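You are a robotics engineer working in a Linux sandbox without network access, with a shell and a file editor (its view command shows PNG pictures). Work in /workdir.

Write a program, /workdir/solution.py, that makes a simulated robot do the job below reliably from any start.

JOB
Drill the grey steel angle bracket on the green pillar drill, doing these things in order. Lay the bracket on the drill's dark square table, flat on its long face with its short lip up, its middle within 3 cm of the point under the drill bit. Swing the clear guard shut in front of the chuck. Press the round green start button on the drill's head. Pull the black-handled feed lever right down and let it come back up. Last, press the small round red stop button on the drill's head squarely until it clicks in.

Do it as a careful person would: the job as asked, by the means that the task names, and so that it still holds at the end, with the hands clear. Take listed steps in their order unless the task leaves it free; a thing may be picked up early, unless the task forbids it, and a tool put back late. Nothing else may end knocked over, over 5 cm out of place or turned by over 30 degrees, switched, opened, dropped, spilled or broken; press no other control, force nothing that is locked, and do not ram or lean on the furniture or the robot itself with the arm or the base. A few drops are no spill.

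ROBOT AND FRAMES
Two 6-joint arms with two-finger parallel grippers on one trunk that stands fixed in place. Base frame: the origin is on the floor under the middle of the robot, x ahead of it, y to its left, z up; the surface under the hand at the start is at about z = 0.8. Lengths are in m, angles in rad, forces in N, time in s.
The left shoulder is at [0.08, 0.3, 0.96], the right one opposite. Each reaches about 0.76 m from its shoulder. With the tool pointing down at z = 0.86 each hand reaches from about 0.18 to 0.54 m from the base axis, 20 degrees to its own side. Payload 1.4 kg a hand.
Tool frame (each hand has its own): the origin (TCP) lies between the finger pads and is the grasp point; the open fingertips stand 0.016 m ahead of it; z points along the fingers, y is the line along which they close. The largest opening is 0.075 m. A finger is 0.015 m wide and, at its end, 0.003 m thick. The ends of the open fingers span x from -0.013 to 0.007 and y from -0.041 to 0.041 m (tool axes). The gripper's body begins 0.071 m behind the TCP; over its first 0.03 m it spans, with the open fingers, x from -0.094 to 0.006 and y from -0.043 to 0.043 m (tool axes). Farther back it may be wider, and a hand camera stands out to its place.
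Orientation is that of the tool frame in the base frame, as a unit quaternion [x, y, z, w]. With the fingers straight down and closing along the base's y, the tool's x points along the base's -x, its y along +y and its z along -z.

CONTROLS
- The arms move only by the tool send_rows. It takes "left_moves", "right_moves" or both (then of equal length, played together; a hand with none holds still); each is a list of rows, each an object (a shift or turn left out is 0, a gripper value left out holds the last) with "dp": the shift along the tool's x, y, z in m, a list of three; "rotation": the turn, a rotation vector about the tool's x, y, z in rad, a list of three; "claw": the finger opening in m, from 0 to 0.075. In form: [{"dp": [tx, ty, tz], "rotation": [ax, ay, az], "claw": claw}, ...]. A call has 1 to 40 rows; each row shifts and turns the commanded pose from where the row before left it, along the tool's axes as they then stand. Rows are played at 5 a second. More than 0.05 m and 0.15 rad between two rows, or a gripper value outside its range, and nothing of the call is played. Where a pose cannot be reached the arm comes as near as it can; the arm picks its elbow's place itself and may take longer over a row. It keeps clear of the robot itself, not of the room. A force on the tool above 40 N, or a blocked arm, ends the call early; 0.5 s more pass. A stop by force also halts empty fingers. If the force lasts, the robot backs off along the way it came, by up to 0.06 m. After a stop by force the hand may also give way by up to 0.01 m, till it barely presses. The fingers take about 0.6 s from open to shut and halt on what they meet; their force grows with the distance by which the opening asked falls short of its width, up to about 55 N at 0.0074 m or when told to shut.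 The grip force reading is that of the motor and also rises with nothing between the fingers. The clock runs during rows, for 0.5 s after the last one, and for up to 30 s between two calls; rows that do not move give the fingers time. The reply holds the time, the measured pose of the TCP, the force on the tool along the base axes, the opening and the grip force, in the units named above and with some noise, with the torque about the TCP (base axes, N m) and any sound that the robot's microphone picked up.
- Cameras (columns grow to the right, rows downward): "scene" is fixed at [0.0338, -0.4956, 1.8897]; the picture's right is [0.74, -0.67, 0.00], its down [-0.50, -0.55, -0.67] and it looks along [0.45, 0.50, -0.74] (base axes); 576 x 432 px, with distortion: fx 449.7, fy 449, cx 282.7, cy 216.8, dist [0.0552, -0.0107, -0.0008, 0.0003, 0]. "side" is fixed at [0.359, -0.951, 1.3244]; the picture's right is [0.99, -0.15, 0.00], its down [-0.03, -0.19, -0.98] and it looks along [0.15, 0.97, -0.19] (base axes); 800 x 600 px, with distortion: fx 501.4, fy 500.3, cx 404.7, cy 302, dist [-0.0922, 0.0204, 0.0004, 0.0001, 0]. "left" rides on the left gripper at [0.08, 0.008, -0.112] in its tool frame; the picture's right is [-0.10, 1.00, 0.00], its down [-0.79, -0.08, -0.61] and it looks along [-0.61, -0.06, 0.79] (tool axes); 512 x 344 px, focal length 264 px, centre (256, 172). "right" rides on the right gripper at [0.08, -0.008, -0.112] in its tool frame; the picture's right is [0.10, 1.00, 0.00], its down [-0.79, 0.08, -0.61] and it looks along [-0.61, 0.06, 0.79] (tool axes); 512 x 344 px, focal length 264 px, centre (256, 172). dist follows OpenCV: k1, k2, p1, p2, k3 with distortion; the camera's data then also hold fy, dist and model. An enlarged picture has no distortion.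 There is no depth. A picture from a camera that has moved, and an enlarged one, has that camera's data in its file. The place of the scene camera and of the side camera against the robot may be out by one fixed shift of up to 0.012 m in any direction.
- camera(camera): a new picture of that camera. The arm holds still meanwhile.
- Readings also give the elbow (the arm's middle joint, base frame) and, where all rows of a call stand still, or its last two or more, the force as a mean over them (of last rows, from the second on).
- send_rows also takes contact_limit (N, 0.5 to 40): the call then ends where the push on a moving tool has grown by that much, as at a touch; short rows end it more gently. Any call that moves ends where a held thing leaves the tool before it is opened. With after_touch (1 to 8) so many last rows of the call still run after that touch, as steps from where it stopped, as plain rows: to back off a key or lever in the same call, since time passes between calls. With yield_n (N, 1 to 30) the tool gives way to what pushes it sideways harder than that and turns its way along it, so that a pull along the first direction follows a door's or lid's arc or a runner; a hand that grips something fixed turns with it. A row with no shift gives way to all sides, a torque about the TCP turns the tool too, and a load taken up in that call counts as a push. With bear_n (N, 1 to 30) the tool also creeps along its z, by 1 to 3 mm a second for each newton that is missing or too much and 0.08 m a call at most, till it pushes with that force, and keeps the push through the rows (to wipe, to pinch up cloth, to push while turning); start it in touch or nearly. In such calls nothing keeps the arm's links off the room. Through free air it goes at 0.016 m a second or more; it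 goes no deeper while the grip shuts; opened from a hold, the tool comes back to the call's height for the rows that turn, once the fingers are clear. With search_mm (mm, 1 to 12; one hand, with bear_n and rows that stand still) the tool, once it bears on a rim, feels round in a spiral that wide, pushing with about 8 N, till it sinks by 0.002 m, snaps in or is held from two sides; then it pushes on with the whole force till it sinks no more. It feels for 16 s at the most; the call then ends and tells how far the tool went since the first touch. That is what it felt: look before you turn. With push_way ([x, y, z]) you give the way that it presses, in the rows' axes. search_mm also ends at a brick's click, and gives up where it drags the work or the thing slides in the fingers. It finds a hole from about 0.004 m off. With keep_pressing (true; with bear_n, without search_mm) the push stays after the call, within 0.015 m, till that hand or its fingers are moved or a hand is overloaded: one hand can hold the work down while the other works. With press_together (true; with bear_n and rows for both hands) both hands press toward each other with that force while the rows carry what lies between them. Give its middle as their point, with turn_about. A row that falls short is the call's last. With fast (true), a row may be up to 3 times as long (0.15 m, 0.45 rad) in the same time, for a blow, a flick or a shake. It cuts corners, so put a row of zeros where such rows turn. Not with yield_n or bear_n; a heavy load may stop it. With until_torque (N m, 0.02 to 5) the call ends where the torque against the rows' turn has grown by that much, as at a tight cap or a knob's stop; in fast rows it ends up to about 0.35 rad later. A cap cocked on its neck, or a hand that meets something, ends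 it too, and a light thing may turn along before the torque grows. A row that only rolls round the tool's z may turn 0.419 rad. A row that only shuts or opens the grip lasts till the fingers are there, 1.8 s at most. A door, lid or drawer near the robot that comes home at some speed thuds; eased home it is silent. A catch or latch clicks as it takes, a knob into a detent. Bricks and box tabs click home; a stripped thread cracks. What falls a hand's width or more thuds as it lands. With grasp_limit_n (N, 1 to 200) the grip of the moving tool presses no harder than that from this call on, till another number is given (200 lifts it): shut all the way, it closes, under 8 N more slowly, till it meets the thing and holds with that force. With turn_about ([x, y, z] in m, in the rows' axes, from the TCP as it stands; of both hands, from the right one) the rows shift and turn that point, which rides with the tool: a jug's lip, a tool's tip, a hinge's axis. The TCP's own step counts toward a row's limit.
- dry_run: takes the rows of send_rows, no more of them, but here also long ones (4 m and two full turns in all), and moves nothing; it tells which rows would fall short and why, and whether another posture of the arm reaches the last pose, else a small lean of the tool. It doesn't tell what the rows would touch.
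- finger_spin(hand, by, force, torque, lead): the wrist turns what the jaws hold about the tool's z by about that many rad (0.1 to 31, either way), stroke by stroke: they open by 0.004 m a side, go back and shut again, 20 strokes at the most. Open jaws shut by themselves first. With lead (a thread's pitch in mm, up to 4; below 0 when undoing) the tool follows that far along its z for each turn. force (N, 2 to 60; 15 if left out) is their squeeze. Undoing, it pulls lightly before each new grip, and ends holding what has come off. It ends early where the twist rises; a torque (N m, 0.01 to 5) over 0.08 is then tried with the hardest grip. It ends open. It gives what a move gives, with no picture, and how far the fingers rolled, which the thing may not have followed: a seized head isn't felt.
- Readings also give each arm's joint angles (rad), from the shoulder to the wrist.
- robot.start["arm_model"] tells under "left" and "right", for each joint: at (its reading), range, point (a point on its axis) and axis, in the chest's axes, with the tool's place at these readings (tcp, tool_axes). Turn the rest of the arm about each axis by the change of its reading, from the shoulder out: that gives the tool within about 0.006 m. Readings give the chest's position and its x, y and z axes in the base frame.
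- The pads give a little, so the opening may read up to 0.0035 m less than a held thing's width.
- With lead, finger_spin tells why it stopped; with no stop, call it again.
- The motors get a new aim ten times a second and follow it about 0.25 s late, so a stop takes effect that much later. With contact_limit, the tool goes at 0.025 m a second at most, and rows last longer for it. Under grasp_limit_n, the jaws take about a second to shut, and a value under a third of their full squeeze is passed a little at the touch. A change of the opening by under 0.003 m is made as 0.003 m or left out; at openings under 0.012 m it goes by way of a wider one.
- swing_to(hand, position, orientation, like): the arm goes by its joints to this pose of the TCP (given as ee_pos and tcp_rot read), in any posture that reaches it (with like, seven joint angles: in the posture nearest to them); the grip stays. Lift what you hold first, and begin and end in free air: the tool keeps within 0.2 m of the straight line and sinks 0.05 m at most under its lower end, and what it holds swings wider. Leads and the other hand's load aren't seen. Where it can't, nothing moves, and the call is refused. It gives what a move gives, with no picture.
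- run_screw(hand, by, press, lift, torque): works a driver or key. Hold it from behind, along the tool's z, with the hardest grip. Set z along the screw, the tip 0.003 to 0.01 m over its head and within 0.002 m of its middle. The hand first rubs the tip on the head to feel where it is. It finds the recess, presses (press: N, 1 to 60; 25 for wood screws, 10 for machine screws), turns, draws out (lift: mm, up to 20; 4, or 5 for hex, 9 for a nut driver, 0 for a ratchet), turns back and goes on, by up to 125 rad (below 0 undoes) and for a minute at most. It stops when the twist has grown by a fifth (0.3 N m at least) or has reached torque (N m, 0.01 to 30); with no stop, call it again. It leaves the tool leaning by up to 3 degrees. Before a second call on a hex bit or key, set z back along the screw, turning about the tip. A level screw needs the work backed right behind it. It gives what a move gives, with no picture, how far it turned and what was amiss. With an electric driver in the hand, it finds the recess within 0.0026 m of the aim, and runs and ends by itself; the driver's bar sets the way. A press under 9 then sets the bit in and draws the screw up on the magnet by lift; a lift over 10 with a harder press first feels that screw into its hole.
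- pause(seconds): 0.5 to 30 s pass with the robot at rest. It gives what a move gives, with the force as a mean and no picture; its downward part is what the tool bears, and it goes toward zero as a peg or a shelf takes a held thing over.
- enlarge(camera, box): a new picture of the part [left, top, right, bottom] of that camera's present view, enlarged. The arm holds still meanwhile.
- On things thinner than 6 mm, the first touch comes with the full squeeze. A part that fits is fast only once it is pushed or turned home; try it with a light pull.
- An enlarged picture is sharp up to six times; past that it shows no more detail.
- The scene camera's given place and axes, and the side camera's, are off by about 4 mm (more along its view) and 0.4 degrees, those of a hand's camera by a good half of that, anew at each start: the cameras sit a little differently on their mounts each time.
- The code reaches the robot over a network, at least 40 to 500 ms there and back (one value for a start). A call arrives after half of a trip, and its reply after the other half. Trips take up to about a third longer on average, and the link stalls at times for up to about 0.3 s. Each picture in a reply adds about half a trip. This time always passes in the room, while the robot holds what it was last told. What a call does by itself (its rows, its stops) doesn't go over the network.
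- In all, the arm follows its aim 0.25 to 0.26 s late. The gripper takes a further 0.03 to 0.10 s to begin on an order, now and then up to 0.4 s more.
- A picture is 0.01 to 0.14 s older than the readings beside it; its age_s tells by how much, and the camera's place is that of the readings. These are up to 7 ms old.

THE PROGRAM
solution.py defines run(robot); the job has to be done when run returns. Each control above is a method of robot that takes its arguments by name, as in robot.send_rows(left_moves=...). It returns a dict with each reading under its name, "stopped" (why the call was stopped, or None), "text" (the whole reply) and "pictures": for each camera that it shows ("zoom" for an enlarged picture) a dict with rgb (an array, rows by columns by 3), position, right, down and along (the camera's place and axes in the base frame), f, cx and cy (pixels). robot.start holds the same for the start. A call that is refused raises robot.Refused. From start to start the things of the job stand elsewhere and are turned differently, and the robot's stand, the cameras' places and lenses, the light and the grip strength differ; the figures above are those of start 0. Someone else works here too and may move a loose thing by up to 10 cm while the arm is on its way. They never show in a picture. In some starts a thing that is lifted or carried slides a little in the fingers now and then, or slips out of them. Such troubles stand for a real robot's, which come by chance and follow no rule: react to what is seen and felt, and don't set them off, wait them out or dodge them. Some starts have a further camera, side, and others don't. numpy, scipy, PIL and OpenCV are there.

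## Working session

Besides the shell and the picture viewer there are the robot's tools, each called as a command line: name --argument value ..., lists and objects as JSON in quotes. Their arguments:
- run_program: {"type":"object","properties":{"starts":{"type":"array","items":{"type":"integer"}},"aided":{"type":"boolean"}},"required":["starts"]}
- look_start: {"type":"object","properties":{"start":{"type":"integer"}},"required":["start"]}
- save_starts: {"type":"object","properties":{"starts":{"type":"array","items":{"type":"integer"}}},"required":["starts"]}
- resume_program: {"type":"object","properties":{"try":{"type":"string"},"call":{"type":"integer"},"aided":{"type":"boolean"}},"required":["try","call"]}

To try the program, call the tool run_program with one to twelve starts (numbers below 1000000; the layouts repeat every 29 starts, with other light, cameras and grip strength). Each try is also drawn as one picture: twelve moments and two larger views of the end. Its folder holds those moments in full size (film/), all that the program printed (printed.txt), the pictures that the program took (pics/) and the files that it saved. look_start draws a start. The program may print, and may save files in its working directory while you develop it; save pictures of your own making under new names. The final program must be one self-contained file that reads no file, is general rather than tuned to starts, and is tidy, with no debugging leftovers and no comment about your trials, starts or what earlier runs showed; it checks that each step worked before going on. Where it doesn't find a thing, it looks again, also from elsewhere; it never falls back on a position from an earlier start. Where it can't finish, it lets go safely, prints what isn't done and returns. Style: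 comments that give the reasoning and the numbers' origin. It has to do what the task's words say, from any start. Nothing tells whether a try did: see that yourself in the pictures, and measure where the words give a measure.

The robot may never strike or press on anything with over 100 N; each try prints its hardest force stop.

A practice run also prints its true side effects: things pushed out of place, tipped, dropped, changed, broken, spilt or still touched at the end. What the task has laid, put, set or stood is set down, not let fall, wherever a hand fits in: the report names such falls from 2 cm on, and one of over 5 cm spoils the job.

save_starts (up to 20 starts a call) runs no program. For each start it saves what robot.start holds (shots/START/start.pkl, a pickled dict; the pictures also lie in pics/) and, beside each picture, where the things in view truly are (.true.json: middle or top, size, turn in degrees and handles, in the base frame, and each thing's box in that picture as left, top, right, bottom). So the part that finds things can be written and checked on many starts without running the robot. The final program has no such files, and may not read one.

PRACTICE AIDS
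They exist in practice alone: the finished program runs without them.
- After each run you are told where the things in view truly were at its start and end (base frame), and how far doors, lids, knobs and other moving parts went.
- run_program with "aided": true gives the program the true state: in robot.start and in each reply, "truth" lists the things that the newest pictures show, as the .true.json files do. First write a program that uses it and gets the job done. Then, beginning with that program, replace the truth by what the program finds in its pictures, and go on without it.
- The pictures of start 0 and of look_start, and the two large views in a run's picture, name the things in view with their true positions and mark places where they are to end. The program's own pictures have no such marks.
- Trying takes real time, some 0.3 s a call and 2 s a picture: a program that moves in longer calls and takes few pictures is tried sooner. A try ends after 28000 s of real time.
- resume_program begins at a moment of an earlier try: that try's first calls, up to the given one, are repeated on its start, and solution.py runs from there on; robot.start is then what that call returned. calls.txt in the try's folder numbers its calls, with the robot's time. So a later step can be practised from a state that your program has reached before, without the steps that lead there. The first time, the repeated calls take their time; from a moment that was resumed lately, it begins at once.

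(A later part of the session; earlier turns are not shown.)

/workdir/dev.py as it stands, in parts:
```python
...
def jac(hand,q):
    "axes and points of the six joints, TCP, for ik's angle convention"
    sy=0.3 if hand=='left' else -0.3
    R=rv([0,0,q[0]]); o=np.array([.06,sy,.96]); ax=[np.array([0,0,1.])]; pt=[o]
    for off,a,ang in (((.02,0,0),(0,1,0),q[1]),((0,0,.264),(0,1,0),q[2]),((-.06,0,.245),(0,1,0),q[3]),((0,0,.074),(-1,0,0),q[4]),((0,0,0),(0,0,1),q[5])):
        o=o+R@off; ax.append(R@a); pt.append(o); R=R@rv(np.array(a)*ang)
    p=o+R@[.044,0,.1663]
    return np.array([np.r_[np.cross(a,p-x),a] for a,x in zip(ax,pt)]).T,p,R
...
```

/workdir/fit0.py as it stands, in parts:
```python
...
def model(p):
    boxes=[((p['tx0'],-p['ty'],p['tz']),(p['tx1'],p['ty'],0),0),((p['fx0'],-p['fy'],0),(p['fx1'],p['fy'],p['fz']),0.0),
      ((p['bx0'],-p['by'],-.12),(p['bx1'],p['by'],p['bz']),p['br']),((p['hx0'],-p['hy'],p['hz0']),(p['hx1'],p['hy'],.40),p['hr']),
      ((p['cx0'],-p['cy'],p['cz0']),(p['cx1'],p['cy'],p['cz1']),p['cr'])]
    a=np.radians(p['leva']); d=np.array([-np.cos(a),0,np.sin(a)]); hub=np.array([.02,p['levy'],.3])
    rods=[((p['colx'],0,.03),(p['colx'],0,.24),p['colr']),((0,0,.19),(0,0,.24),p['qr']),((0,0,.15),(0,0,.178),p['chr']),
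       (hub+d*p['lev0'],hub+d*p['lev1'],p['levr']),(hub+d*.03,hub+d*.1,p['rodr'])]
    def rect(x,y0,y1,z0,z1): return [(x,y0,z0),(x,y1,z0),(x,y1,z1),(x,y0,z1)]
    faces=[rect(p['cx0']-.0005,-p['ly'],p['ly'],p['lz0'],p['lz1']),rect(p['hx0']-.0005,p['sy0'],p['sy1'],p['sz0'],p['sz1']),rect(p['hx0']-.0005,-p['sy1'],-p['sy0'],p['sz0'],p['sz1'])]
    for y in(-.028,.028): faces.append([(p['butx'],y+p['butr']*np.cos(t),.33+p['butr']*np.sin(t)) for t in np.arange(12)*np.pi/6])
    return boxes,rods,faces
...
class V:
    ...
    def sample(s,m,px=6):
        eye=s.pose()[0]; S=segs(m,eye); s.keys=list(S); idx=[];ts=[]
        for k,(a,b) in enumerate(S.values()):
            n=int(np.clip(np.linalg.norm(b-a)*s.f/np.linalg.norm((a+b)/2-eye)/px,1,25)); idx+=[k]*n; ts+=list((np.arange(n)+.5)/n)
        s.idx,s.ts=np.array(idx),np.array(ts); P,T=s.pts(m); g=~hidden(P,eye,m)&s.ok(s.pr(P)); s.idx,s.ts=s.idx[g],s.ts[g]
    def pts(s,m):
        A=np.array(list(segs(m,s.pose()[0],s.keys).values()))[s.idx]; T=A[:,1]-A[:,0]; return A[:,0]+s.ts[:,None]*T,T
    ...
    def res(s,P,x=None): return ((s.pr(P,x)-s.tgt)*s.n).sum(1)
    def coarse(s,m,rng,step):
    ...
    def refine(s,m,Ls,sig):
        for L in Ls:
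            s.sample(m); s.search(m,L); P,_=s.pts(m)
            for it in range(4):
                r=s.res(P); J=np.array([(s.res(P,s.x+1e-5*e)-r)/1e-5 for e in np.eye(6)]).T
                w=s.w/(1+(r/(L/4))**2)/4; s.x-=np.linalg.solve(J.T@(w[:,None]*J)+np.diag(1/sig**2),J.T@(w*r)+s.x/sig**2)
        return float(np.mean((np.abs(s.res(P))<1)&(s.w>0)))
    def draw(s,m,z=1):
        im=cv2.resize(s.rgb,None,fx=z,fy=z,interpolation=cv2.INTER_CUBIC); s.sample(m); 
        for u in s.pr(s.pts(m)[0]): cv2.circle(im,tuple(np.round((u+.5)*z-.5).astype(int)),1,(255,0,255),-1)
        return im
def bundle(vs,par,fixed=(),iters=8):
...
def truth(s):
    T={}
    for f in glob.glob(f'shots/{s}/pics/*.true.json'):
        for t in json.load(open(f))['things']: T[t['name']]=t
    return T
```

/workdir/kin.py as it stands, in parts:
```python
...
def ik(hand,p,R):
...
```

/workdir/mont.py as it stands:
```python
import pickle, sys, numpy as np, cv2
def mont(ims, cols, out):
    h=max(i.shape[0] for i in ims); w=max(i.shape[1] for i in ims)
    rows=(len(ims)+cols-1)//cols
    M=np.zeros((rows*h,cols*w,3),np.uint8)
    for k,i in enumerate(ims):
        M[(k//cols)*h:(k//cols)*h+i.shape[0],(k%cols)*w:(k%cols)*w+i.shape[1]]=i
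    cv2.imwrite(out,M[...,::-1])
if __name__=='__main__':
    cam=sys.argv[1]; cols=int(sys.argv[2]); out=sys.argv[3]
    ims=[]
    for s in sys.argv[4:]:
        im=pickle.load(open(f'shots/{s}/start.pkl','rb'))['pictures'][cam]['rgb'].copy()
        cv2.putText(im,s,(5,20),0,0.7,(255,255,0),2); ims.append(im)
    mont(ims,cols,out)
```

run_program --starts '[41,8,13]' --aided true

```text
start 41: the program ran to its end; ended at 118 s after 111 calls; force stops 1, the hardest at 40 N; side effects: none; picture: runs/008_start41/film.png
truly, at the start (base frame, m): engine bracket middle [0.642, -0.172, 0.815], turned 90.0 degrees; drill table top [0.7, 0.0, 0.92], turned -90.0 degrees; chuck guard middle [0.683, 0.117, 1.076], turned to 90.0 degrees (shut 0.0, open 100.0); pillar drill start button middle [0.626, 0.028, 1.25], slid to -0.0 (shut 0.0, open 0.004); drill feed lever middle [0.641, -0.089, 1.305], turned to -0.0 degrees (shut 0.0, open 100.0); pillar drill stop button middle [0.626, -0.028, 1.25], slid to -0.0 (shut 0.0, open 0.004); hand tools drawer middle [0.653, -0.2, 0.659], slid to 0.0 (shut 0.0, open 0.359); pressed parts bin middle [0.72, 0.57, 0.84], turned -90.0 degrees
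truly, at the end (base frame, m): engine bracket middle [0.642, -0.172, 0.815], turned 90.0 degrees; drill table top [0.7, 0.0, 0.92], turned -90.0 degrees; chuck guard middle [0.683, 0.117, 1.076], turned to 90.0 degrees (shut 0.0, open 100.0); pillar drill start button middle [0.626, 0.028, 1.25], slid to -0.0 (shut 0.0, open 0.004); drill feed lever middle [0.641, -0.089, 1.305], turned to -0.0 degrees (shut 0.0, open 100.0); pillar drill stop button middle [0.626, -0.028, 1.25], slid to -0.0 (shut 0.0, open 0.004); drill quill middle [0.7, 0.0, 1.142], slid to 0.0 (shut 0.0, open 0.08); drill chuck middle [0.7, 0.0, 1.069], turned to 0.0 degrees (shut 0.0, open 360.0)
truly, parts that move: chuck guard turns from 0 (shut) to 100 (open) degrees: 90 at the start, 90 to 90 on the way, 90 at the end; pillar drill start button slides from 0 (shut) to 4 (open) mm: -0 at the start, -0 to -0 on the way, -0 at the end; drill feed lever turns from 0 (shut) to 100 (open) degrees: -0 at the start, -0 to 100 on the way, -0 at the end; pillar drill stop button slides from 0 (shut) to 4 (open) mm: -0 at the start, -0 to -0 on the way, -0 at the end; hand tools drawer slides from 0 (shut) to 359 (open) mm: 0 at the start, 0 to 0 on the way, 0 at the end; drill chuck turns from 0 (shut) to 360 (open) degrees: 0 at the start, 0 to 0 on the way, 0 at the end; drill quill slides from 0 (shut) to 80 (open) mm: -0 at the start, -0 to 80 on the way, 0 at the end
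  0. -4.] [-0.1  0.6  0.2] F [4.4, 2.0, 5.7] w 0.0603  
r 86.0 err [ 4. -0.  1.] [-0.2 -0.2  0.2] F [3.8, 1.0, 2.7] w 0.0603  
calib 0.71 [-1.3  1.9 -1.6] [  0.  -4. -19.]
r 88.2 err [-2. -4.  1.] [ 0.1  0.4 -0. ] F [0.5, 1.9, 1.8] w 0.0603  
r 89.4 err [-2. -1.  2.] [ 0.1 -0.6 -0.1] F [-5.3, -1.7, -6.0] w 0.0603  
r 90.4 err [-2. -2.  4.] [ 0.3 -1.1 -0.2] F [-3.6, -0.5, -2.1] w 0.0603  
r 91.4 err [-2. -1.  2.] [ 0.2 -0.6 -0.3] F [-7.2, -2.5, -8.9] w 0.0603  
r 94.4 err [ 1. -4. -1.] [ 0.2 -0.2 -0.9] F [-3.1, -1.0, 0.2] w 0.029  
24.5
r 95.8 err [ 5. -4.  7.] [ 0.2 -1.8 -0.7] F [9.3, 2.1, 6.0] w 0.029  
   a 8.3 true 7.9 r 0.177 y -0.102 Ft 15.2 Fr 2.7 Fy -3.5 [ 0.5  -1.91  0.23] [ 0.5 -0.8  0.8  1.9  0.   0.7]
r 98.4 err [ -6. -11.  59.] [ 4.3 -9.3 -1. ] F [3.1, 0.4, 7.8] w 0.029  
   a 21.8 true 21.5 r 0.175 y -0.100 Ft 3.8 Fr -1.3 Fy 2.2 [-0.01  0.28 -0.27] [0.7 1.8 1.6 7.  0.2 0.5]
r 100.0 err [-6. -8. 58.] [ 3.  -9.1 -0.3] F [2.5, -0.3, 7.1] w 0.029  
   a 33.0 true 33.2 r 0.176 y -0.101 Ft 8.5 Fr 1.2 Fy -0.1 [ 0.42 -0.66 -0.05] [ 0.4  1.7  2.1  6.2 -0.3  1.6]
r 102.0 err [-6. -5. 77.] [  4.5 -12.    0.1] F [-2.1, 0.0, 7.2] w 0.0291  
   a 43.7 true 43.9 r 0.176 y -0.101 Ft 9.4 Fr 1.5 Fy -0.6 [ 0.43 -0.63  0.09] [ 0.1  2.4  2.7  8.1 -0.4  1.7]
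r 103.8 err [-6. -3. 98.] [  6.1 -14.8   0.2] F [-1.6, 0.7, 8.2] w 0.0291  
   a 52.4 true 52.6 r 0.175 y -0.104 Ft 11.0 Fr -0.0 Fy 0.1 [ 0.43 -0.78  0.1 ] [-0.   3.5  3.2  9.8 -0.3  1.6]
r 105.5 err [-2.  0. 93.] [  6.3 -14.7   0.2] F [-0.2, 0.8, 7.0] w 0.0281  
   a 66.3 true 68.7 r 0.175 y -0.104 Ft 8.1 Fr -2.1 Fy 1.3 [0.15 0.26 0.04] [-0.2  3.4  2.4 10.5 -0.1  1.2]
r 107.1 err [-3.  1. 92.] [  5.1 -14.1   0.3] F [-4.5, 0.0, 8.1] w 0.0281  
   a 77.0 true 81.4 r 0.174 y -0.105 Ft 11.1 Fr -2.2 Fy 1.9 [ 0.35 -0.37  0.03] [-0.4  3.9  2.2  9.2 -0.   1.7]
r 108.7 err [-3.  4. 86.] [  4.4 -13.4   0.9] F [-8.5, -2.1, 6.6] w 0.0281  
   a 88.5 true 94.5 r 0.172 y -0.106 Ft 12.1 Fr -4.1 Fy 3.3 [ 0.25  0.1  -0.18] [-0.5  3.8  1.4  9.2 -0.6  1.6]
r 110.3 err [-22.   8.  98.] [  4.1 -14.    0.5] F [-6.7, -0.7, -0.4] w 0.0284 stopped in row 4 (right hand): the force on the tool passed its limit at 40 N (the readings are from after the stop); the commanded pose is now the measured one ['heard: thud']
r 115.1 err [-0. -4. 23.] [ 2.8 -3.4  0.3] F [-7.8, -2.5, -6.8] w 0.0246  
2.6
r 116.6 err [ 1. -3. 17.] [ 2.  -2.4  0.4] F [-0.7, -0.1, 1.4] w 0.0596  
r 117.8 err [13.  2. -9.] [-0.3  2.1  0.7] F [5.4, 2.1, 5.2] w 0.0596

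start 8: the program ran to its end; ended at 117 s after 97 calls; force stops 1, the hardest at 40 N; side effects: none; picture: runs/008_start8/film.png
truly, at the start (base frame, m): engine bracket middle [0.694, -0.336, 0.815], turned 90.0 degrees; drill table top [0.65, 0.0, 0.92], turned -90.0 degrees; chuck guard middle [0.633, 0.117, 1.076], turned to 90.0 degrees (shut 0.0, open 100.0); pillar drill start button middle [0.576, 0.028, 1.25], slid to -0.0 (shut 0.0, open 0.004); drill feed lever middle [0.591, -0.089, 1.305], turned to -0.0 degrees (shut 0.0, open 100.0); pillar drill stop button middle [0.576, -0.028, 1.25], slid to -0.0 (shut 0.0, open 0.004); hand tools drawer middle [0.603, -0.2, 0.659], slid to 0.0 (shut 0.0, open 0.359); wire wheel start button middle [0.581, -0.61, 0.86], slid to -0.0 (shut 0.0, open 0.004); pressed parts bin middle [0.67, 0.57, 0.84], turned -90.0 degrees; drill chuck middle [0.65, 0.0, 1.069], turned to 0.0 degrees (shut 0.0, open 360.0)
truly, at the end (base frame, m): engine bracket middle [0.694, -0.336, 0.815], turned 90.0 degrees; drill table top [0.65, 0.0, 0.92], turned -90.0 degrees; chuck guard middle [0.633, 0.117, 1.076], turned to 90.0 degrees (shut 0.0, open 100.0); pillar drill start button middle [0.576, 0.028, 1.25], slid to -0.0 (shut 0.0, open 0.004); drill feed lever middle [0.591, -0.089, 1.305], turned to -0.0 degrees (shut 0.0, open 100.0); pillar drill stop button middle [0.576, -0.028, 1.25], slid to -0.0 (shut 0.0, open 0.004); drill quill middle [0.65, 0.0, 1.143], slid to -0.0 (shut 0.0, open 0.08); drill chuck middle [0.65, 0.0, 1.069], turned to 0.0 degrees (shut 0.0, open 360.0)
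truly, parts that move: chuck guard turns from 0 (shut) to 100 (open) degrees: 90 at the start, 90 to 90 on the way, 90 at the end; pillar drill start button slides from 0 (shut) to 4 (open) mm: -0 at the start, -0 to -0 on the way, -0 at the end; drill feed lever turns from 0 (shut) to 100 (open) degrees: -0 at the start, -0 to 100 on the way, -0 at the end; pillar drill stop button slides from 0 (shut) to 4 (open) mm: -0 at the start, -0 to -0 on the way, -0 at the end; hand tools drawer slides from 0 (shut) to 359 (open) mm: 0 at the start, 0 to 0 on the way, 0 at the end; wire wheel start button slides from 0 (shut) to 4 (open) mm: -0 at the start, -0 to -0 on the way, -0 at the end; drill chuck turns from 0 (shut) to 360 (open) degrees: 0 at the start, 0 to 0 on the way, 0 at the end; drill quill slides from 0 (shut) to 80 (open) mm: -0 at the start, -0 to 80 on the way, -0 at the end
hand): the force on the tool passed its limit at 40 N (the readings are from after the stop); the commanded pose is now the measured one 
-0.0
r 78.9 err [2. 1. 6.] [ 0.9 -1.6 -0.1] F [2.5, 1.9, 3.1] w 0.0597  
r 80.4 err [ 2. -2.  1.] [ 0.9 -1.5 -0.1] F [5.1, 3.1, 6.2] w 0.0597  
r 82.1 err [6. 1. 4.] [ 1.1 -2.6 -0.1] F [-0.8, -0.2, -2.9] w 0.0597  
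calib 0.62 [-5.2  2.6 -1.4] [  6.  -6. -19.]
r 84.7 err [-4. -2.  6.] [ 1.4 -1.8  0.1] F [0.9, 1.0, 2.3] w 0.0597  
r 86.0 err [-3. -3. 12.] [ 1.3 -2.7 -0.2] F [-4.5, -1.8, -5.0] w 0.0597  
r 87.1 err [-3. -4. 11.] [ 1.  -2.7 -0.1] F [-4.1, -1.5, -4.1] w 0.0597  
r 88.2 err [-3. -4. 10.] [ 0.8 -2.6  0.2] F [-4.4, -2.6, -6.3] w 0.0597  
r 91.8 err [ -2. -10.  10.] [ 0.7 -1.8 -1.2] F [-1.8, -1.4, 0.1] w 0.0293  
23.0
r 93.3 err [  5. -10.  20.] [ 1.1 -4.2 -1.1] F [7.1, -0.5, 3.8] w 0.0293  
   a 7.5 true 7.8 r 0.181 y -0.106 Ft 7.4 Fr 3.5 Fy 1.9 [ 0.19  0.17 -0.51] [ 1.3 -0.3  0.7  4.3 -0.5  1.1]
r 95.7 err [ -1. -14.  54.] [ 4.5 -9.4 -1.4] F [3.4, -0.7, 5.9] w 0.0293  
   a 19.7 true 20.6 r 0.179 y -0.104 Ft 2.2 Fr 2.0 Fy 3.7 [-0.07  1.4  -0.53] [ 1.2  1.1  1.2  8.5 -0.   1.2]
r 97.7 err [ -1. -11.  63.] [  5.1 -10.7  -1. ] F [1.1, -1.6, 7.5] w 0.0296  
   a 31.0 true 32.8 r 0.177 y -0.104 Ft 6.3 Fr 3.4 Fy 1.2 [ 0.16  0.69 -0.19] [ 1.   1.2  1.9  9.3 -0.2  1.7]
r 99.9 err [-1. -8. 73.] [  6.4 -12.   -1. ] F [-2.9, -3.1, 6.6] w 0.0296  
   a 45.8 true 48.5 r 0.174 y -0.103 Ft 5.8 Fr 2.1 Fy -0.3 [0.13 0.62 0.27] [ 0.4  1.8  2.3 10.1  0.5  1.5]
r 102.0 err [-1. -6. 85.] [  7.2 -13.5  -1.1] F [-5.5, -3.9, 7.4] w 0.0296  
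   a 56.7 true 60.1 r 0.172 y -0.105 Ft 7.5 Fr 3.5 Fy -2.1 [0.18 0.23 0.66] [ 0.1  2.2  2.9 10.9  0.8  1.5]
r 104.0 err [ 5. -2. 85.] [  7.2 -14.   -1.3] F [-3.5, -1.0, 8.3] w 0.0296  
   a 70.8 true 76.4 r 0.168 y -0.104 Ft 4.3 Fr 9.3 Fy -5.9 [0.13 0.5  1.24] [-0.   1.5  3.2 11.6  1.2  1.4]
r 105.8 err [ 7. -1. 81.] [  5.5 -13.5  -1. ] F [-6.2, -1.4, 6.7] w 0.0296  
   a 84.2 true 91.3 r 0.164 y -0.105 Ft -0.1 Fr 12.6 Fy -6.2 [0.27 0.4  1.07] [ 0.1  1.3  3.4 10.4  0.6  2.1]
r 107.6 err [-2. -4. 70.] [  3.8 -11.5  -2.2] F [-24.8, -8.0, 6.5] w 0.03  ['heard: thud']
   a 92.8 true 100.0 r 0.161 y -0.105 Ft 8.4 Fr -1.5 Fy -1.2 [0.24 0.45 1.06] [-0.7  2.6  1.4  8.7  2.5  2.6]
r 113.7 err [-8. -8.  6.] [ 0.5 -0.6 -1.2] F [-9.8, -3.0, -4.4] w 0.0293  
-0.0
r 115.3 err [ -6. -19.   9.] [-0.  -0.6 -3.4] F [-7.8, -5.3, -5.1] w 0.0601  
r 116.8 err [ 3. -2.  2.] [ 0.7 -1.5 -0. ] F [3.4, 1.2, 4.5] w 0.0605

start 13: the program ran to its end; ended at 119 s after 114 calls; force stops 0; side effects: none; picture: runs/008_start13/film.png
truly, at the start (base frame, m): engine bracket middle [0.563, -0.331, 0.815], turned 90.0 degrees; drill table top [0.65, -0.05, 0.92], turned -90.0 degrees; chuck guard middle [0.633, 0.067, 1.076], turned to 90.0 degrees (shut 0.0, open 100.0); pillar drill start button middle [0.576, -0.022, 1.25], slid to -0.0 (shut 0.0, open 0.004); drill feed lever middle [0.591, -0.139, 1.305], turned to -0.0 degrees (shut 0.0, open 100.0); pillar drill stop button middle [0.576, -0.078, 1.25], slid to -0.0 (shut 0.0, open 0.004); wire wheel start button middle [0.581, -0.66, 0.86], slid to -0.0 (shut 0.0, open 0.004); wire wheel stop button middle [0.581, -0.715, 0.86], slid to -0.0 (shut 0.0, open 0.004); pressed parts bin middle [0.67, 0.52, 0.84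], turned -90.0 degrees; eccentric shaft middle [0.442, -0.97, 0.842], turned 90.0 degrees
truly, at the end (base frame, m): engine bracket middle [0.563, -0.331, 0.815], turned 90.0 degrees; drill table top [0.65, -0.05, 0.92], turned -90.0 degrees; chuck guard middle [0.633, 0.067, 1.076], turned to 90.0 degrees (shut 0.0, open 100.0); pillar drill start button middle [0.576, -0.022, 1.25], slid to -0.0 (shut 0.0, open 0.004); drill feed lever middle [0.591, -0.139, 1.305], turned to -0.0 degrees (shut 0.0, open 100.0); pillar drill stop button middle [0.576, -0.078, 1.25], slid to -0.0 (shut 0.0, open 0.004); drill quill middle [0.65, -0.05, 1.143], slid to -0.0 (shut 0.0, open 0.08); drill chuck middle [0.65, -0.05, 1.069], turned to 0.0 degrees (shut 0.0, open 360.0)
truly, parts that move: chuck guard turns from 0 (shut) to 100 (open) degrees: 90 at the start, 90 to 90 on the way, 90 at the end; pillar drill start button slides from 0 (shut) to 4 (open) mm: -0 at the start, -0 to -0 on the way, -0 at the end; drill feed lever turns from 0 (shut) to 100 (open) degrees: -0 at the start, -0 to 100 on the way, -0 at the end; pillar drill stop button slides from 0 (shut) to 4 (open) mm: -0 at the start, -0 to -0 on the way, -0 at the end; wire wheel start button slides from 0 (shut) to 4 (open) mm: -0 at the start, -0 to -0 on the way, -0 at the end; wire wheel stop button slides from 0 (shut) to 4 (open) mm: -0 at the start, -0 to -0 on the way, -0 at the end; drill chuck turns from 0 (shut) to 360 (open) degrees: 0 at the start, 0 to 0 on the way, 0 at the end; drill quill slides from 0 (shut) to 80 (open) mm: -0 at the start, -0 to 80 on the way, -0 at the end
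.7, 0.1, -1.8] w 0.0603  
r 82.6 err [-2. -2.  1.] [ 0.6 -0.6  0.1] F [-2.5, -2.5, -6.0] w 0.0603  
r 84.0 err [ 2. -2.  2.] [-0.1 -0.4  0.1] F [3.0, 0.8, 4.2] w 0.0603  
calib 0.7 [-1.3 -0.3 -1.3] [-4. -3. -3.]
r 86.0 err [-3.  3. -2.] [ 0.1  0.8 -0. ] F [-4.7, 0.2, -3.6] w 0.0603  
r 87.2 err [-4.  1.  5.] [ 0.  -0.3 -0.2] F [-3.0, 0.5, -4.4] w 0.0603  
r 88.2 err [-3.  1.  3.] [-0.2 -0.1 -0.1] F [-3.6, 1.2, -0.8] w 0.0603  
r 89.2 err [-3.  1.  2.] [-0.3  0.  -0. ] F [-2.9, 0.3, -1.6] w 0.0603  
r 92.0 err [-2. -2.  2.] [-0.1 -0.1 -0.5] F [-0.7, 0.5, 0.6] w 0.0293  
20.9
r 93.6 err [ 4. -1. 10.] [-0.2 -2.3 -0.1] F [8.2, 2.1, 5.0] w 0.0293  
   a 8.6 true 8.8 r 0.179 y -0.102 Ft 11.9 Fr 2.3 Fy -1.8 [ 0.47 -1.39 -0.05] [ 0.3 -0.8  0.9  2.2 -0.5  1. ]
r 96.0 err [-2. -6. 49.] [ 2.3 -8.7  0.1] F [2.1, -1.6, 6.9] w 0.0294  
   a 21.1 true 21.2 r 0.177 y -0.101 Ft 8.9 Fr 1.7 Fy 2.0 [ 0.3  -0.58 -0.65] [ 0.8  0.9  1.8  6.4 -1.   1.2]
r 98.0 err [-4. -4. 64.] [  2.9 -11.   -0.1] F [-2.9, -1.9, 5.6] w 0.0296  
   a 34.8 true 34.8 r 0.177 y -0.100 Ft 5.9 Fr -1.2 Fy 0.4 [ 0.3   0.04 -0.01] [ 0.1  1.9  2.   7.8 -0.2  1.8]
r 99.8 err [-3. -2. 71.] [  2.9 -12.3   0.2] F [2.0, 1.9, 6.7] w 0.0298  
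   a 45.2 true 45.3 r 0.177 y -0.101 Ft 6.0 Fr -0.6 Fy -0.5 [0.38 0.28 0.17] [-0.1  2.   2.2  8.8 -0.3  2.4]
r 101.6 err [-1. -1. 78.] [  3.7 -13.1  -0.2] F [-0.5, 0.7, 7.1] w 0.0299  
   a 55.5 true 55.7 r 0.177 y -0.102 Ft 8.2 Fr -0.3 Fy -1.4 [ 0.39 -0.25  0.46] [-0.3  2.4  2.6  8.9  0.4  2. ]
r 103.4 err [ 0.  1. 78.] [  4.2 -12.8  -0.5] F [-3.1, 0.9, 8.0] w 0.0298  
   a 67.2 true 67.4 r 0.177 y -0.103 Ft 9.9 Fr -0.4 Fy -2.2 [ 0.34 -0.65  0.72] [-0.6  2.8  2.5  8.3  1.   1.2]
r 105.0 err [ 0.  4. 70.] [  3.8 -11.5   0.4] F [-5.4, 0.7, 6.8] w 0.0298  
   a 79.7 true 80.2 r 0.177 y -0.103 Ft 9.5 Fr -0.7 Fy -0.1 [ 0.22 -0.45  0.25] [-0.5  2.8  1.9  7.6  0.   0.7]
r 106.6 err [-1.  5. 59.] [  2.7 -10.2   1.3] F [-8.6, -3.2, 5.1] w 0.0299  
   a 91.6 true 92.5 r 0.177 y -0.104 Ft 9.6 Fr -3.5 Fy 2.7 [ 0.12  0.26 -0.29] [-0.3  2.6  0.8  7.3 -1.1  0.8]
r 108.3 err [-7.  6. 59.] [  1.9 -10.4   1.7] F [-23.2, -3.1, 3.7] w 0.0299  ['heard: thud']
   a 101.1 true 100.0 r 0.174 y -0.103 Ft 19.1 Fr -9.8 Fy 5.3 [ 0.16  0.6  -0.35] [-0.6  3.5 -0.7  7.9 -1.3  1.4]
r 115.9 err [ -0.  -0. -23.] [-0.7  4.6  0.2] F [-8.5, -3.3, -9.4] w 0.0293  
-0.0
r 117.3 err [ 0. -1. -6.] [ 0.2  1.6 -0. ] F [-3.2, -1.7, -3.4] w 0.0603  
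r 118.5 err [ 2.  1. -2.] [0.2 0.6 0.2] F [3.7, 0.5, 4.6] w 0.0603
```

```bash
cd /workdir; python3 - <<'E'
s=open('fit0.py').read()
s=s.replace("d=np.array([-np.cos(a),0,np.sin(a)]); hub=np.array([.02,p['levy'],.3])","d=np.array([-np.cos(a),p.get('levs',0),np.sin(a)]); hub=np.array([.02,p['levy'],.3])")
s=s.replace("rect(p['cx0']-.0005,","rect(p.get('lx',p['cx0']-.0005),")
s=s.replace("rect(p['hx0']-.0005,p['sy0']","rect(p.get('sx',p['hx0']),p['sy0']").replace("rect(p['hx0']-.0005,-p","rect(p.get('sx',p['hx0']),-p")
open('fit0.py','w').write(s)
E
cat > t.py <<'E'
from fit0 import *
from mont import mont
par=pickle.load(open('par.pkl','rb')); par.update(lx=-.0805,cx0=-.08,ly=.05,lz0=.393,lz1=.422,levy=-.073,levs=-.14,sx=-.0655,butx=-.079,colx=.17,colr=.031)
m=model(par); vs=[]
for i,c in enumerate(pickle.load(open('runs/004_start2/zooms.pkl','rb'))):
    if i%4!=3: vs.append(V(c,np.array([.7,0,.92])))
for s in (0,1,3,4,10,12,14,20,21,28):
    d=pickle.load(open(f'shots/{s}/start.pkl','rb')); D=np.array(truth(s)['drill table']['top'])
    for k in('scene','side'): vs.append(V(d['pictures'][k],D))
for v in vs:
    v.sample(m); v.coarse(m,.025,1.5/v.f if v.f<1000 else .0015); v.refine(m,[6,4,3],np.array([.007]*3+[.008]*3))
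hv=[]
for run in ('008_start41','008_start8','008_start13'):
    for l in [l for l in pickle.load(open(f'runs/{run}/log.pkl','rb')) if l['cam']=='right'][:16]:
        v=V(l['pic'],np.array(l['T']['drill table']['top']),'right'); v.sample(m); v.coarse(m,.13,.008); q=v.refine(m,[8,8,6,4,3,2,2],np.array([.08]*3+[.015]*3)); v.l=l; v.run=run; hv.append(v)
par=bundle(vs+hv,par,fixed=('ex','lev0','lev1','butx'),iters=6); print({k:round(float(v),4) for k,v in par.items()}); m=model(par)
pickle.dump(par,open('par.pkl','wb')); out=[]
for v in hv:
    q=v.refine(m,[3,2,2],np.array([.08]*3+[.02]*3)); P,_=v.pts(m); r=v.res(P); J=np.array([(v.res(P,v.x+1e-5*e)-r)/1e-5 for e in np.eye(6)]).T; w=v.w/(1+(r/.7)**2)/4
    out.append(dict(run=v.run,state=v.l['state'],p0=v.p0,R0=v.R0,x=v.x,H=J.T@(w[:,None]*J),q=q,D=np.array(v.l['T']['drill table']['top'])))
pickle.dump(out,open('hv.pkl','wb')); print(np.round([o['q'] for o in out],2))
mont([v.draw(m) for v in hv[16:22]],3,'v/a.png')
E
time python3 t.py
```

```text
{'tx0': -0.1, 'tx1': 0.128, 'ty': 0.0997, 'tz': -0.0171, 'fx0': 0.03, 'fx1': 0.0444, 'fy': 0.0585, 'fz': 0.0105, 'bx0': -0.1412, 'bx1': 0.24, 'by': 0.1209, 'bz': -0.0769, 'br': 0.0126, 'hx0': -0.0649, 'hx1': 0.2094, 'hy': 0.0597, 'hz0': 0.2414, 'hr': 0.0136, 'cx0': -0.0773, 'cx1': 0.3295, 'cy': 0.0747, 'cz0': 0.3809, 'cz1': 0.4405, 'cr': 0.02, 'colx': 0.1698, 'colr': 0.0278, 'qr': 0.0199, 'chr': 0.0195, 'ly': 0.0499, 'lz0': 0.3954, 'lz1': 0.4261, 'sy0': 0.0046, 'sy1': 0.0514, 'sz0': 0.3002, 'sz1': 0.3125, 'butx': -0.079, 'butr': 0.0103, 'levy': -0.0722, 'leva': 47.207, 'levr': 0.0135, 'lev0': 0.1102, 'lev1': 0.1851, 'rodr': 0.006, 'ex': -0.25, 'lx': -0.0817, 'levs': -0.1501, 'sx': -0.0656}
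[0.98 0.95 0.92 0.93 0.86 0.87 0.87 0.93 0.92 0.79 0.89 0.92 0.61 0.82 0.77 0.9  0.96 0.93 0.93 0.96 0.88 0.87 0.91 0.97 0.84 0.67 0.9  0.83 0.59 0.55 0.72 0.81 0.98
 0.96 0.95 0.96 0.93 0.87 0.87 0.96 0.94 0.78 0.94 0.74 0.9  0.87 0.87 0.9 ]
real	1m0.549s
user	1m8.561s
sys	0m0.975s
```

View /workdir/v/a.png

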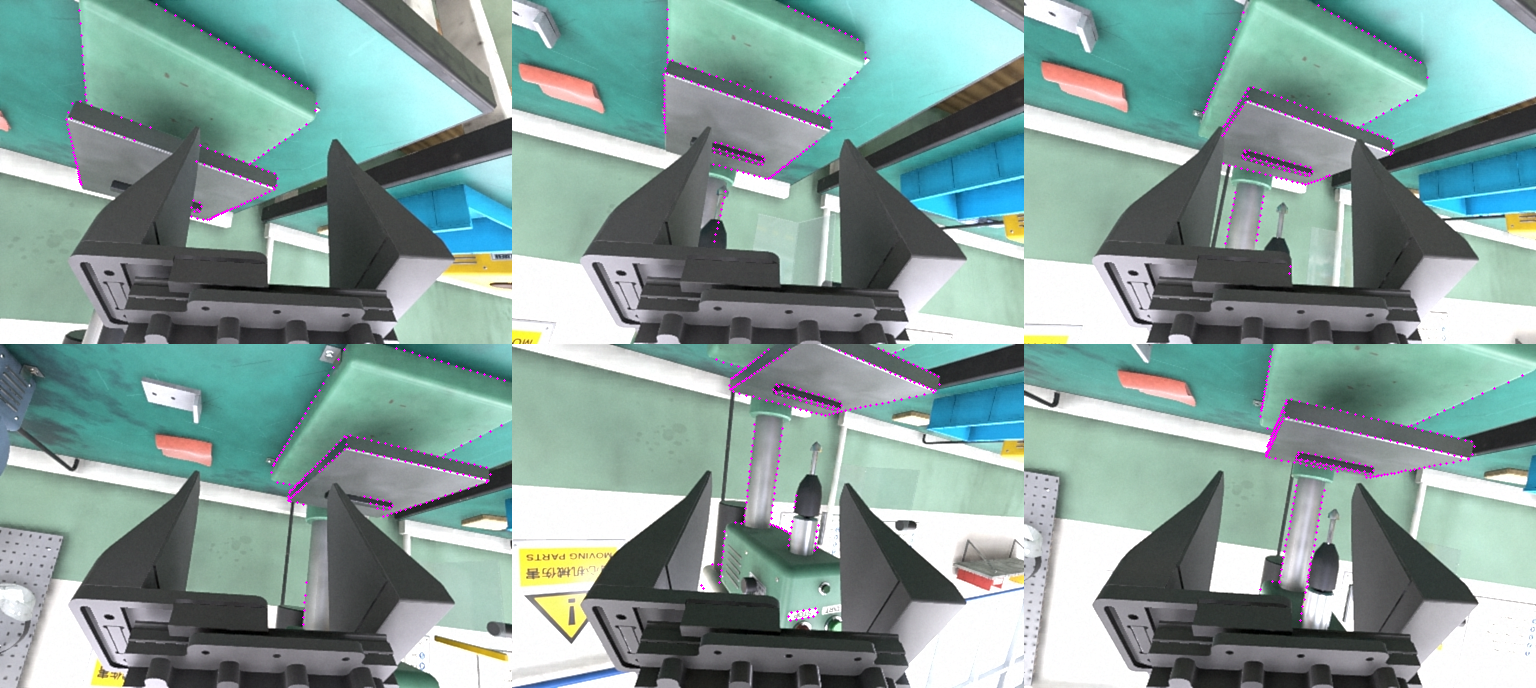

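```bash
cd /workdir; cat > t.py <<'E'
from dev import *
for s in (0,1,2,4,8,12,13):
    d=pickle.load(open(f'shots/{s}/start.pkl','rb'))
    for h in ('left','right'):
        c=d['pictures'][h]; R=Rot.from_quat(d[h+'_tcp_rot']).as_matrix(); print(s,h[0],R.T@(c['position']-d[h+'_ee_pos']),R.T@c['along'],R.T@c['right'],c['f'],c['cx'],c['cy'],c['rgb'].shape[:2],c.get('dist'))
O=pickle.load(open('hv.pkl','rb'))
for run in sorted({o['run'] for o in O}):
    rows=[]
    for o in O:
        if o['run']!=run or o['q']<.75: continue
        p=np.array(o['state']['right_ee_pos']); R=Rot.from_quat(o['state']['right_tcp_rot']).as_matrix(); q=ik('right',p,R)[0]; J=jac('right',q)[0]
        cam=o['p0']+o['D']; S=lambda v:np.array([[0,-v[2],v[1]],[v[2],0,-v[0]],[-v[1],v[0],0]])
        A=np.vstack([J[3:],J[:3]-S(cam-p)@J[3:]])   # joint error -> camera (rot, pos)
        M=np.block([[R,np.zeros((3,3))],[np.zeros((3,3)),R]])
        T=np.block([[np.eye(3),np.zeros((3,3))],[S(cam-p),np.eye(3)]]) # -> tcp
        g=J[2]  # lever of gravity at each joint
        rows.append((A,M,A*g,o['x'],o['H'],T))
    for name,build,sig in (('none',lambda r:r[1]*0,np.ones(6)),('offs',lambda r:np.hstack([r[0],r[1]]),np.r_[[.03]*6,[.004]*3,[.002]*3]),('offs+grav',lambda r:np.hstack([r[0],r[1],r[2]]),np.r_[[.03]*6,[.004]*3,[.002]*3,[.05]*6])):
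        H=np.diag(1/sig**2); b=0
        for r in rows:
            W=np.linalg.inv(np.linalg.inv(r[4]+1e-3*np.eye(6))+np.diag([.003]*3+[.001]*3)**2); X=build(r); H=H+X.T@W@X; b=b+X.T@W@r[3]
        th=np.linalg.solve(H,b); E=np.array([r[5]@(r[3]-build(r)@th) for r in rows])
        print(run,name,'rms rot',np.degrees(np.sqrt((E[:,:3]**2).mean(0))).round(2),'tcp',(1000*np.sqrt((E[:,3:]**2).mean(0))).round(1),np.degrees(th[:9]).round(1),(th[9:12]*1000).round(1),th[12:].round(3))
for run in ('008_start41','008_start8','008_start13'):
    M=[m for m in pickle.load(open(f'runs/{run}/moves.pkl','rb')) if m[0]=='right'][:33]; qc=np.array([ik('right',*m[1])[0] for m in M]); qm=np.array([ik('right',np.array(m[2]['right_ee_pos']),Rot.from_quat(m[2]['right_tcp_rot']).as_matrix())[0] for m in M])
    e=np.degrees(qc-qm)[2::2]; sg=np.sign(qm[2::2]-qm[:-2:2]); print(run,'creep',np.degrees(np.abs(qm[2::2]-qm[1::2]).max(0)).round(2))
    for j in range(6):
        c=np.linalg.lstsq(np.c_[np.ones(len(e)),sg[:,j]],e[:,j],rcond=None)[0]; print('  j',j,'bias,fric',c.round(2),'res',np.std(e[:,j]-c[0]-c[1]*sg[:,j]).round(2))
E
python3 t.py
```

```text
0 l [ 0.0795  0.0077 -0.1123] [-0.6079 -0.0585  0.7919] [-0.0973  0.9953 -0.0013] 264.1 256.0 172.0 (344, 512) None
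0 r [ 0.08   -0.0075 -0.1113] [-0.6087  0.063   0.7909] [ 0.0996  0.995  -0.0025] 264.1 256.0 172.0 (344, 512) None
1 l [ 0.0792  0.0081 -0.1123] [-0.6097 -0.0611  0.7903] [-0.0983  0.9951  0.0009] 264.1 256.0 172.0 (344, 512) None
1 r [ 0.08   -0.0071 -0.1109] [-0.6091  0.0589  0.7908] [ 0.0958  0.9954 -0.0002] 264.1 256.0 172.0 (344, 512) None
2 l [ 0.0793  0.0079 -0.1125] [-0.6093 -0.0598  0.7907] [-0.0984  0.9951 -0.0005] 264.1 256.0 172.0 (344, 512) None
2 r [ 0.0787 -0.008  -0.1114] [-0.6083  0.0594  0.7914] [0.0984 0.9951 0.0008] 264.1 256.0 172.0 (344, 512) None
4 l [ 0.0791  0.0079 -0.1122] [-0.6092 -0.0595  0.7908] [-0.0992  0.995  -0.0016] 264.1 256.0 172.0 (344, 512) None
4 r [ 0.0807 -0.0073 -0.1107] [-0.6095  0.0611  0.7904] [ 0.0983  0.9952 -0.0009] 264.1 256.0 172.0 (344, 512) None
8 l [ 0.0798  0.0075 -0.1121] [-0.6099 -0.0611  0.7901] [-0.0964  0.9953  0.0024] 264.1 256.0 172.0 (344, 512) None
8 r [ 0.079  -0.0084 -0.1113] [-0.6094  0.0574  0.7908] [0.0972 0.9952 0.0028] 264.1 256.0 172.0 (344, 512) None
12 l [ 0.079   0.0081 -0.1123] [-0.6081 -0.0614  0.7914] [-0.0983  0.9951  0.0015] 264.1 256.0 172.0 (344, 512) None
12 r [ 0.0797 -0.0071 -0.1112] [-0.6084  0.0593  0.7915] [0.0994 0.995  0.0017] 264.1 256.0 172.0 (344, 512) None
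13 l [ 0.0793  0.008  -0.1124] [-0.6097 -0.0604  0.7904] [-0.0985  0.9951  0.    ] 264.1 256.0 172.0 (344, 512) None
13 r [ 0.0803 -0.0071 -0.1111] [-0.6088  0.0602  0.7911] [ 0.0981  0.9952 -0.0001] 264.1 256.0 172.0 (344, 512) None
008_start13 none rms rot [1.63 0.47 0.57] tcp [1.7 4.7 2.9] [0. 0. 0. 0. 0. 0.] [] []
008_start13 offs rms rot [0.17 0.43 0.23] tcp [1.  1.3 2.3] [ 0.5  0.2 -0.1  0.6 -1.4 -0.9  0.1 -0.2  0. ] [-1.1 -1.8 -2. ] []
008_start13 offs+grav rms rot [0.15 0.41 0.23] tcp [1.  1.3 2.3] [ 0.5 -0.4 -0.5  0.8 -1.6 -0.9  0.1 -0.2  0. ] [-1.3 -1.9 -1.9] [ 0.    -0.024 -0.024  0.026 -0.006  0.   ]
008_start41 none rms rot [2.24 2.11 1.2 ] tcp [ 3.1  5.7 14.1] [0. 0. 0. 0. 0. 0.] [] []
008_start41 offs rms rot [0.31 0.35 0.43] tcp [2.  2.4 4.3] [ 0.2  0.8 -0.2  2.3 -1.8 -0.  -0.1  0.2  0. ] [-0.3 -0.4  0.2] []
008_start41 offs+grav rms rot [0.33 0.43 0.43] tcp [2.  2.5 3.5] [ 0.3  0.6 -2.2  2.7 -1.6  0.   0.1  0.2  0. ] [ 0.2 -1.2  1.4] [ 0.    -0.006 -0.078  0.02   0.012 -0.   ]
008_start8 none rms rot [5.44 2.78 0.92] tcp [ 6.  10.5 12.8] [0. 0. 0. 0. 0. 0.] [] []
008_start8 offs rms rot [0.39 0.32 0.21] tcp [2.1 2.9 5.5] [-0.4  2.  -1.4  4.1 -2.  -2.8 -0.2  0.1 -0. ] [-7.7 -0.   0.5] []
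008_start8 offs+grav rms rot [0.5  0.38 0.2 ] tcp [1.9 2.9 3.9] [-0.2  2.1 -4.6  4.7 -1.6 -2.7  0.2  0.   0. ] [-6.8 -1.4  2.6] [ 0.     0.005 -0.128  0.019  0.039  0.   ]
008_start41 creep [0.15 0.15 0.31 0.3  0.27 0.28]
  j 0 bias,fric [-0.04  0.13] res 0.25
  j 1 bias,fric [0.1  0.56] res 0.33
  j 2 bias,fric [-0.15  0.52] res 0.51
  j 3 bias,fric [-0.03  0.63] res 0.44
  j 4 bias,fric [0.06 0.22] res 0.32
  j 5 bias,fric [-0.1   0.21] res 0.17
008_start8 creep [0.18 0.42 0.75 0.7  0.45 0.13]
  j 0 bias,fric [-0.06  0.21] res 0.23
  j 1 bias,fric [0.07 0.59] res 0.36
  j 2 bias,fric [-0.18  0.45] res 0.53
  j 3 bias,fric [0.02 0.39] res 0.4
  j 4 bias,fric [0.09 0.28] res 0.3
  j 5 bias,fric [-0.11  0.27] res 0.17
008_start13 creep [0.12 0.15 0.21 0.22 0.26 0.16]
  j 0 bias,fric [-0.01  0.2 ] res 0.28
  j 1 bias,fric [0.1  0.27] res 0.42
  j 2 bias,fric [-0.05  0.15] res 0.51
  j 3 bias,fric [-0.13  0.34] res 0.37
  j 4 bias,fric [0.09 0.28] res 0.4
  j 5 bias,fric [-0.05  0.22] res 0.31
```

```bash
cd /workdir; cat > t.py <<'E'
import pickle, cv2, numpy as np
from mont import mont
# align the grippers of all start pictures (left ones mirrored) and average them
ims=[]
for s in range(40):
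    d=pickle.load(open(f'shots/{s}/start.pkl','rb'))
    ims+= [d['pictures']['right']['rgb'], d['pictures']['left']['rgb'][:,::-1]]
def tips(im):
    g=cv2.GaussianBlur(im.astype(np.float32),(0,0),.7); return g
ref=pickle.load(open('runs/007_start12/log.pkl','rb'))[34]['pic']['rgb']
z=cv2.resize(ref[100:344,20:470],None,fx=3.4,fy=3.4,interpolation=cv2.INTER_CUBIC); z=(255*(z/255.)**.6).astype(np.uint8)
for u in range(20,470,20): cv2.putText(z,str(u),(int((u-20)*3.4),12),0,.4,(255,255,0),1); cv2.line(z,(int((u-20)*3.4),14),(int((u-20)*3.4),830),(255,255,0),1) if u%100==0 else 0
for v in range(100,344,20): cv2.putText(z,str(v),(0,int((v-100)*3.4)),0,.4,(255,255,0),1)
cv2.imwrite('v/a.png',z[...,::-1])
E
python3 t.py
```

```text
(no output)
```

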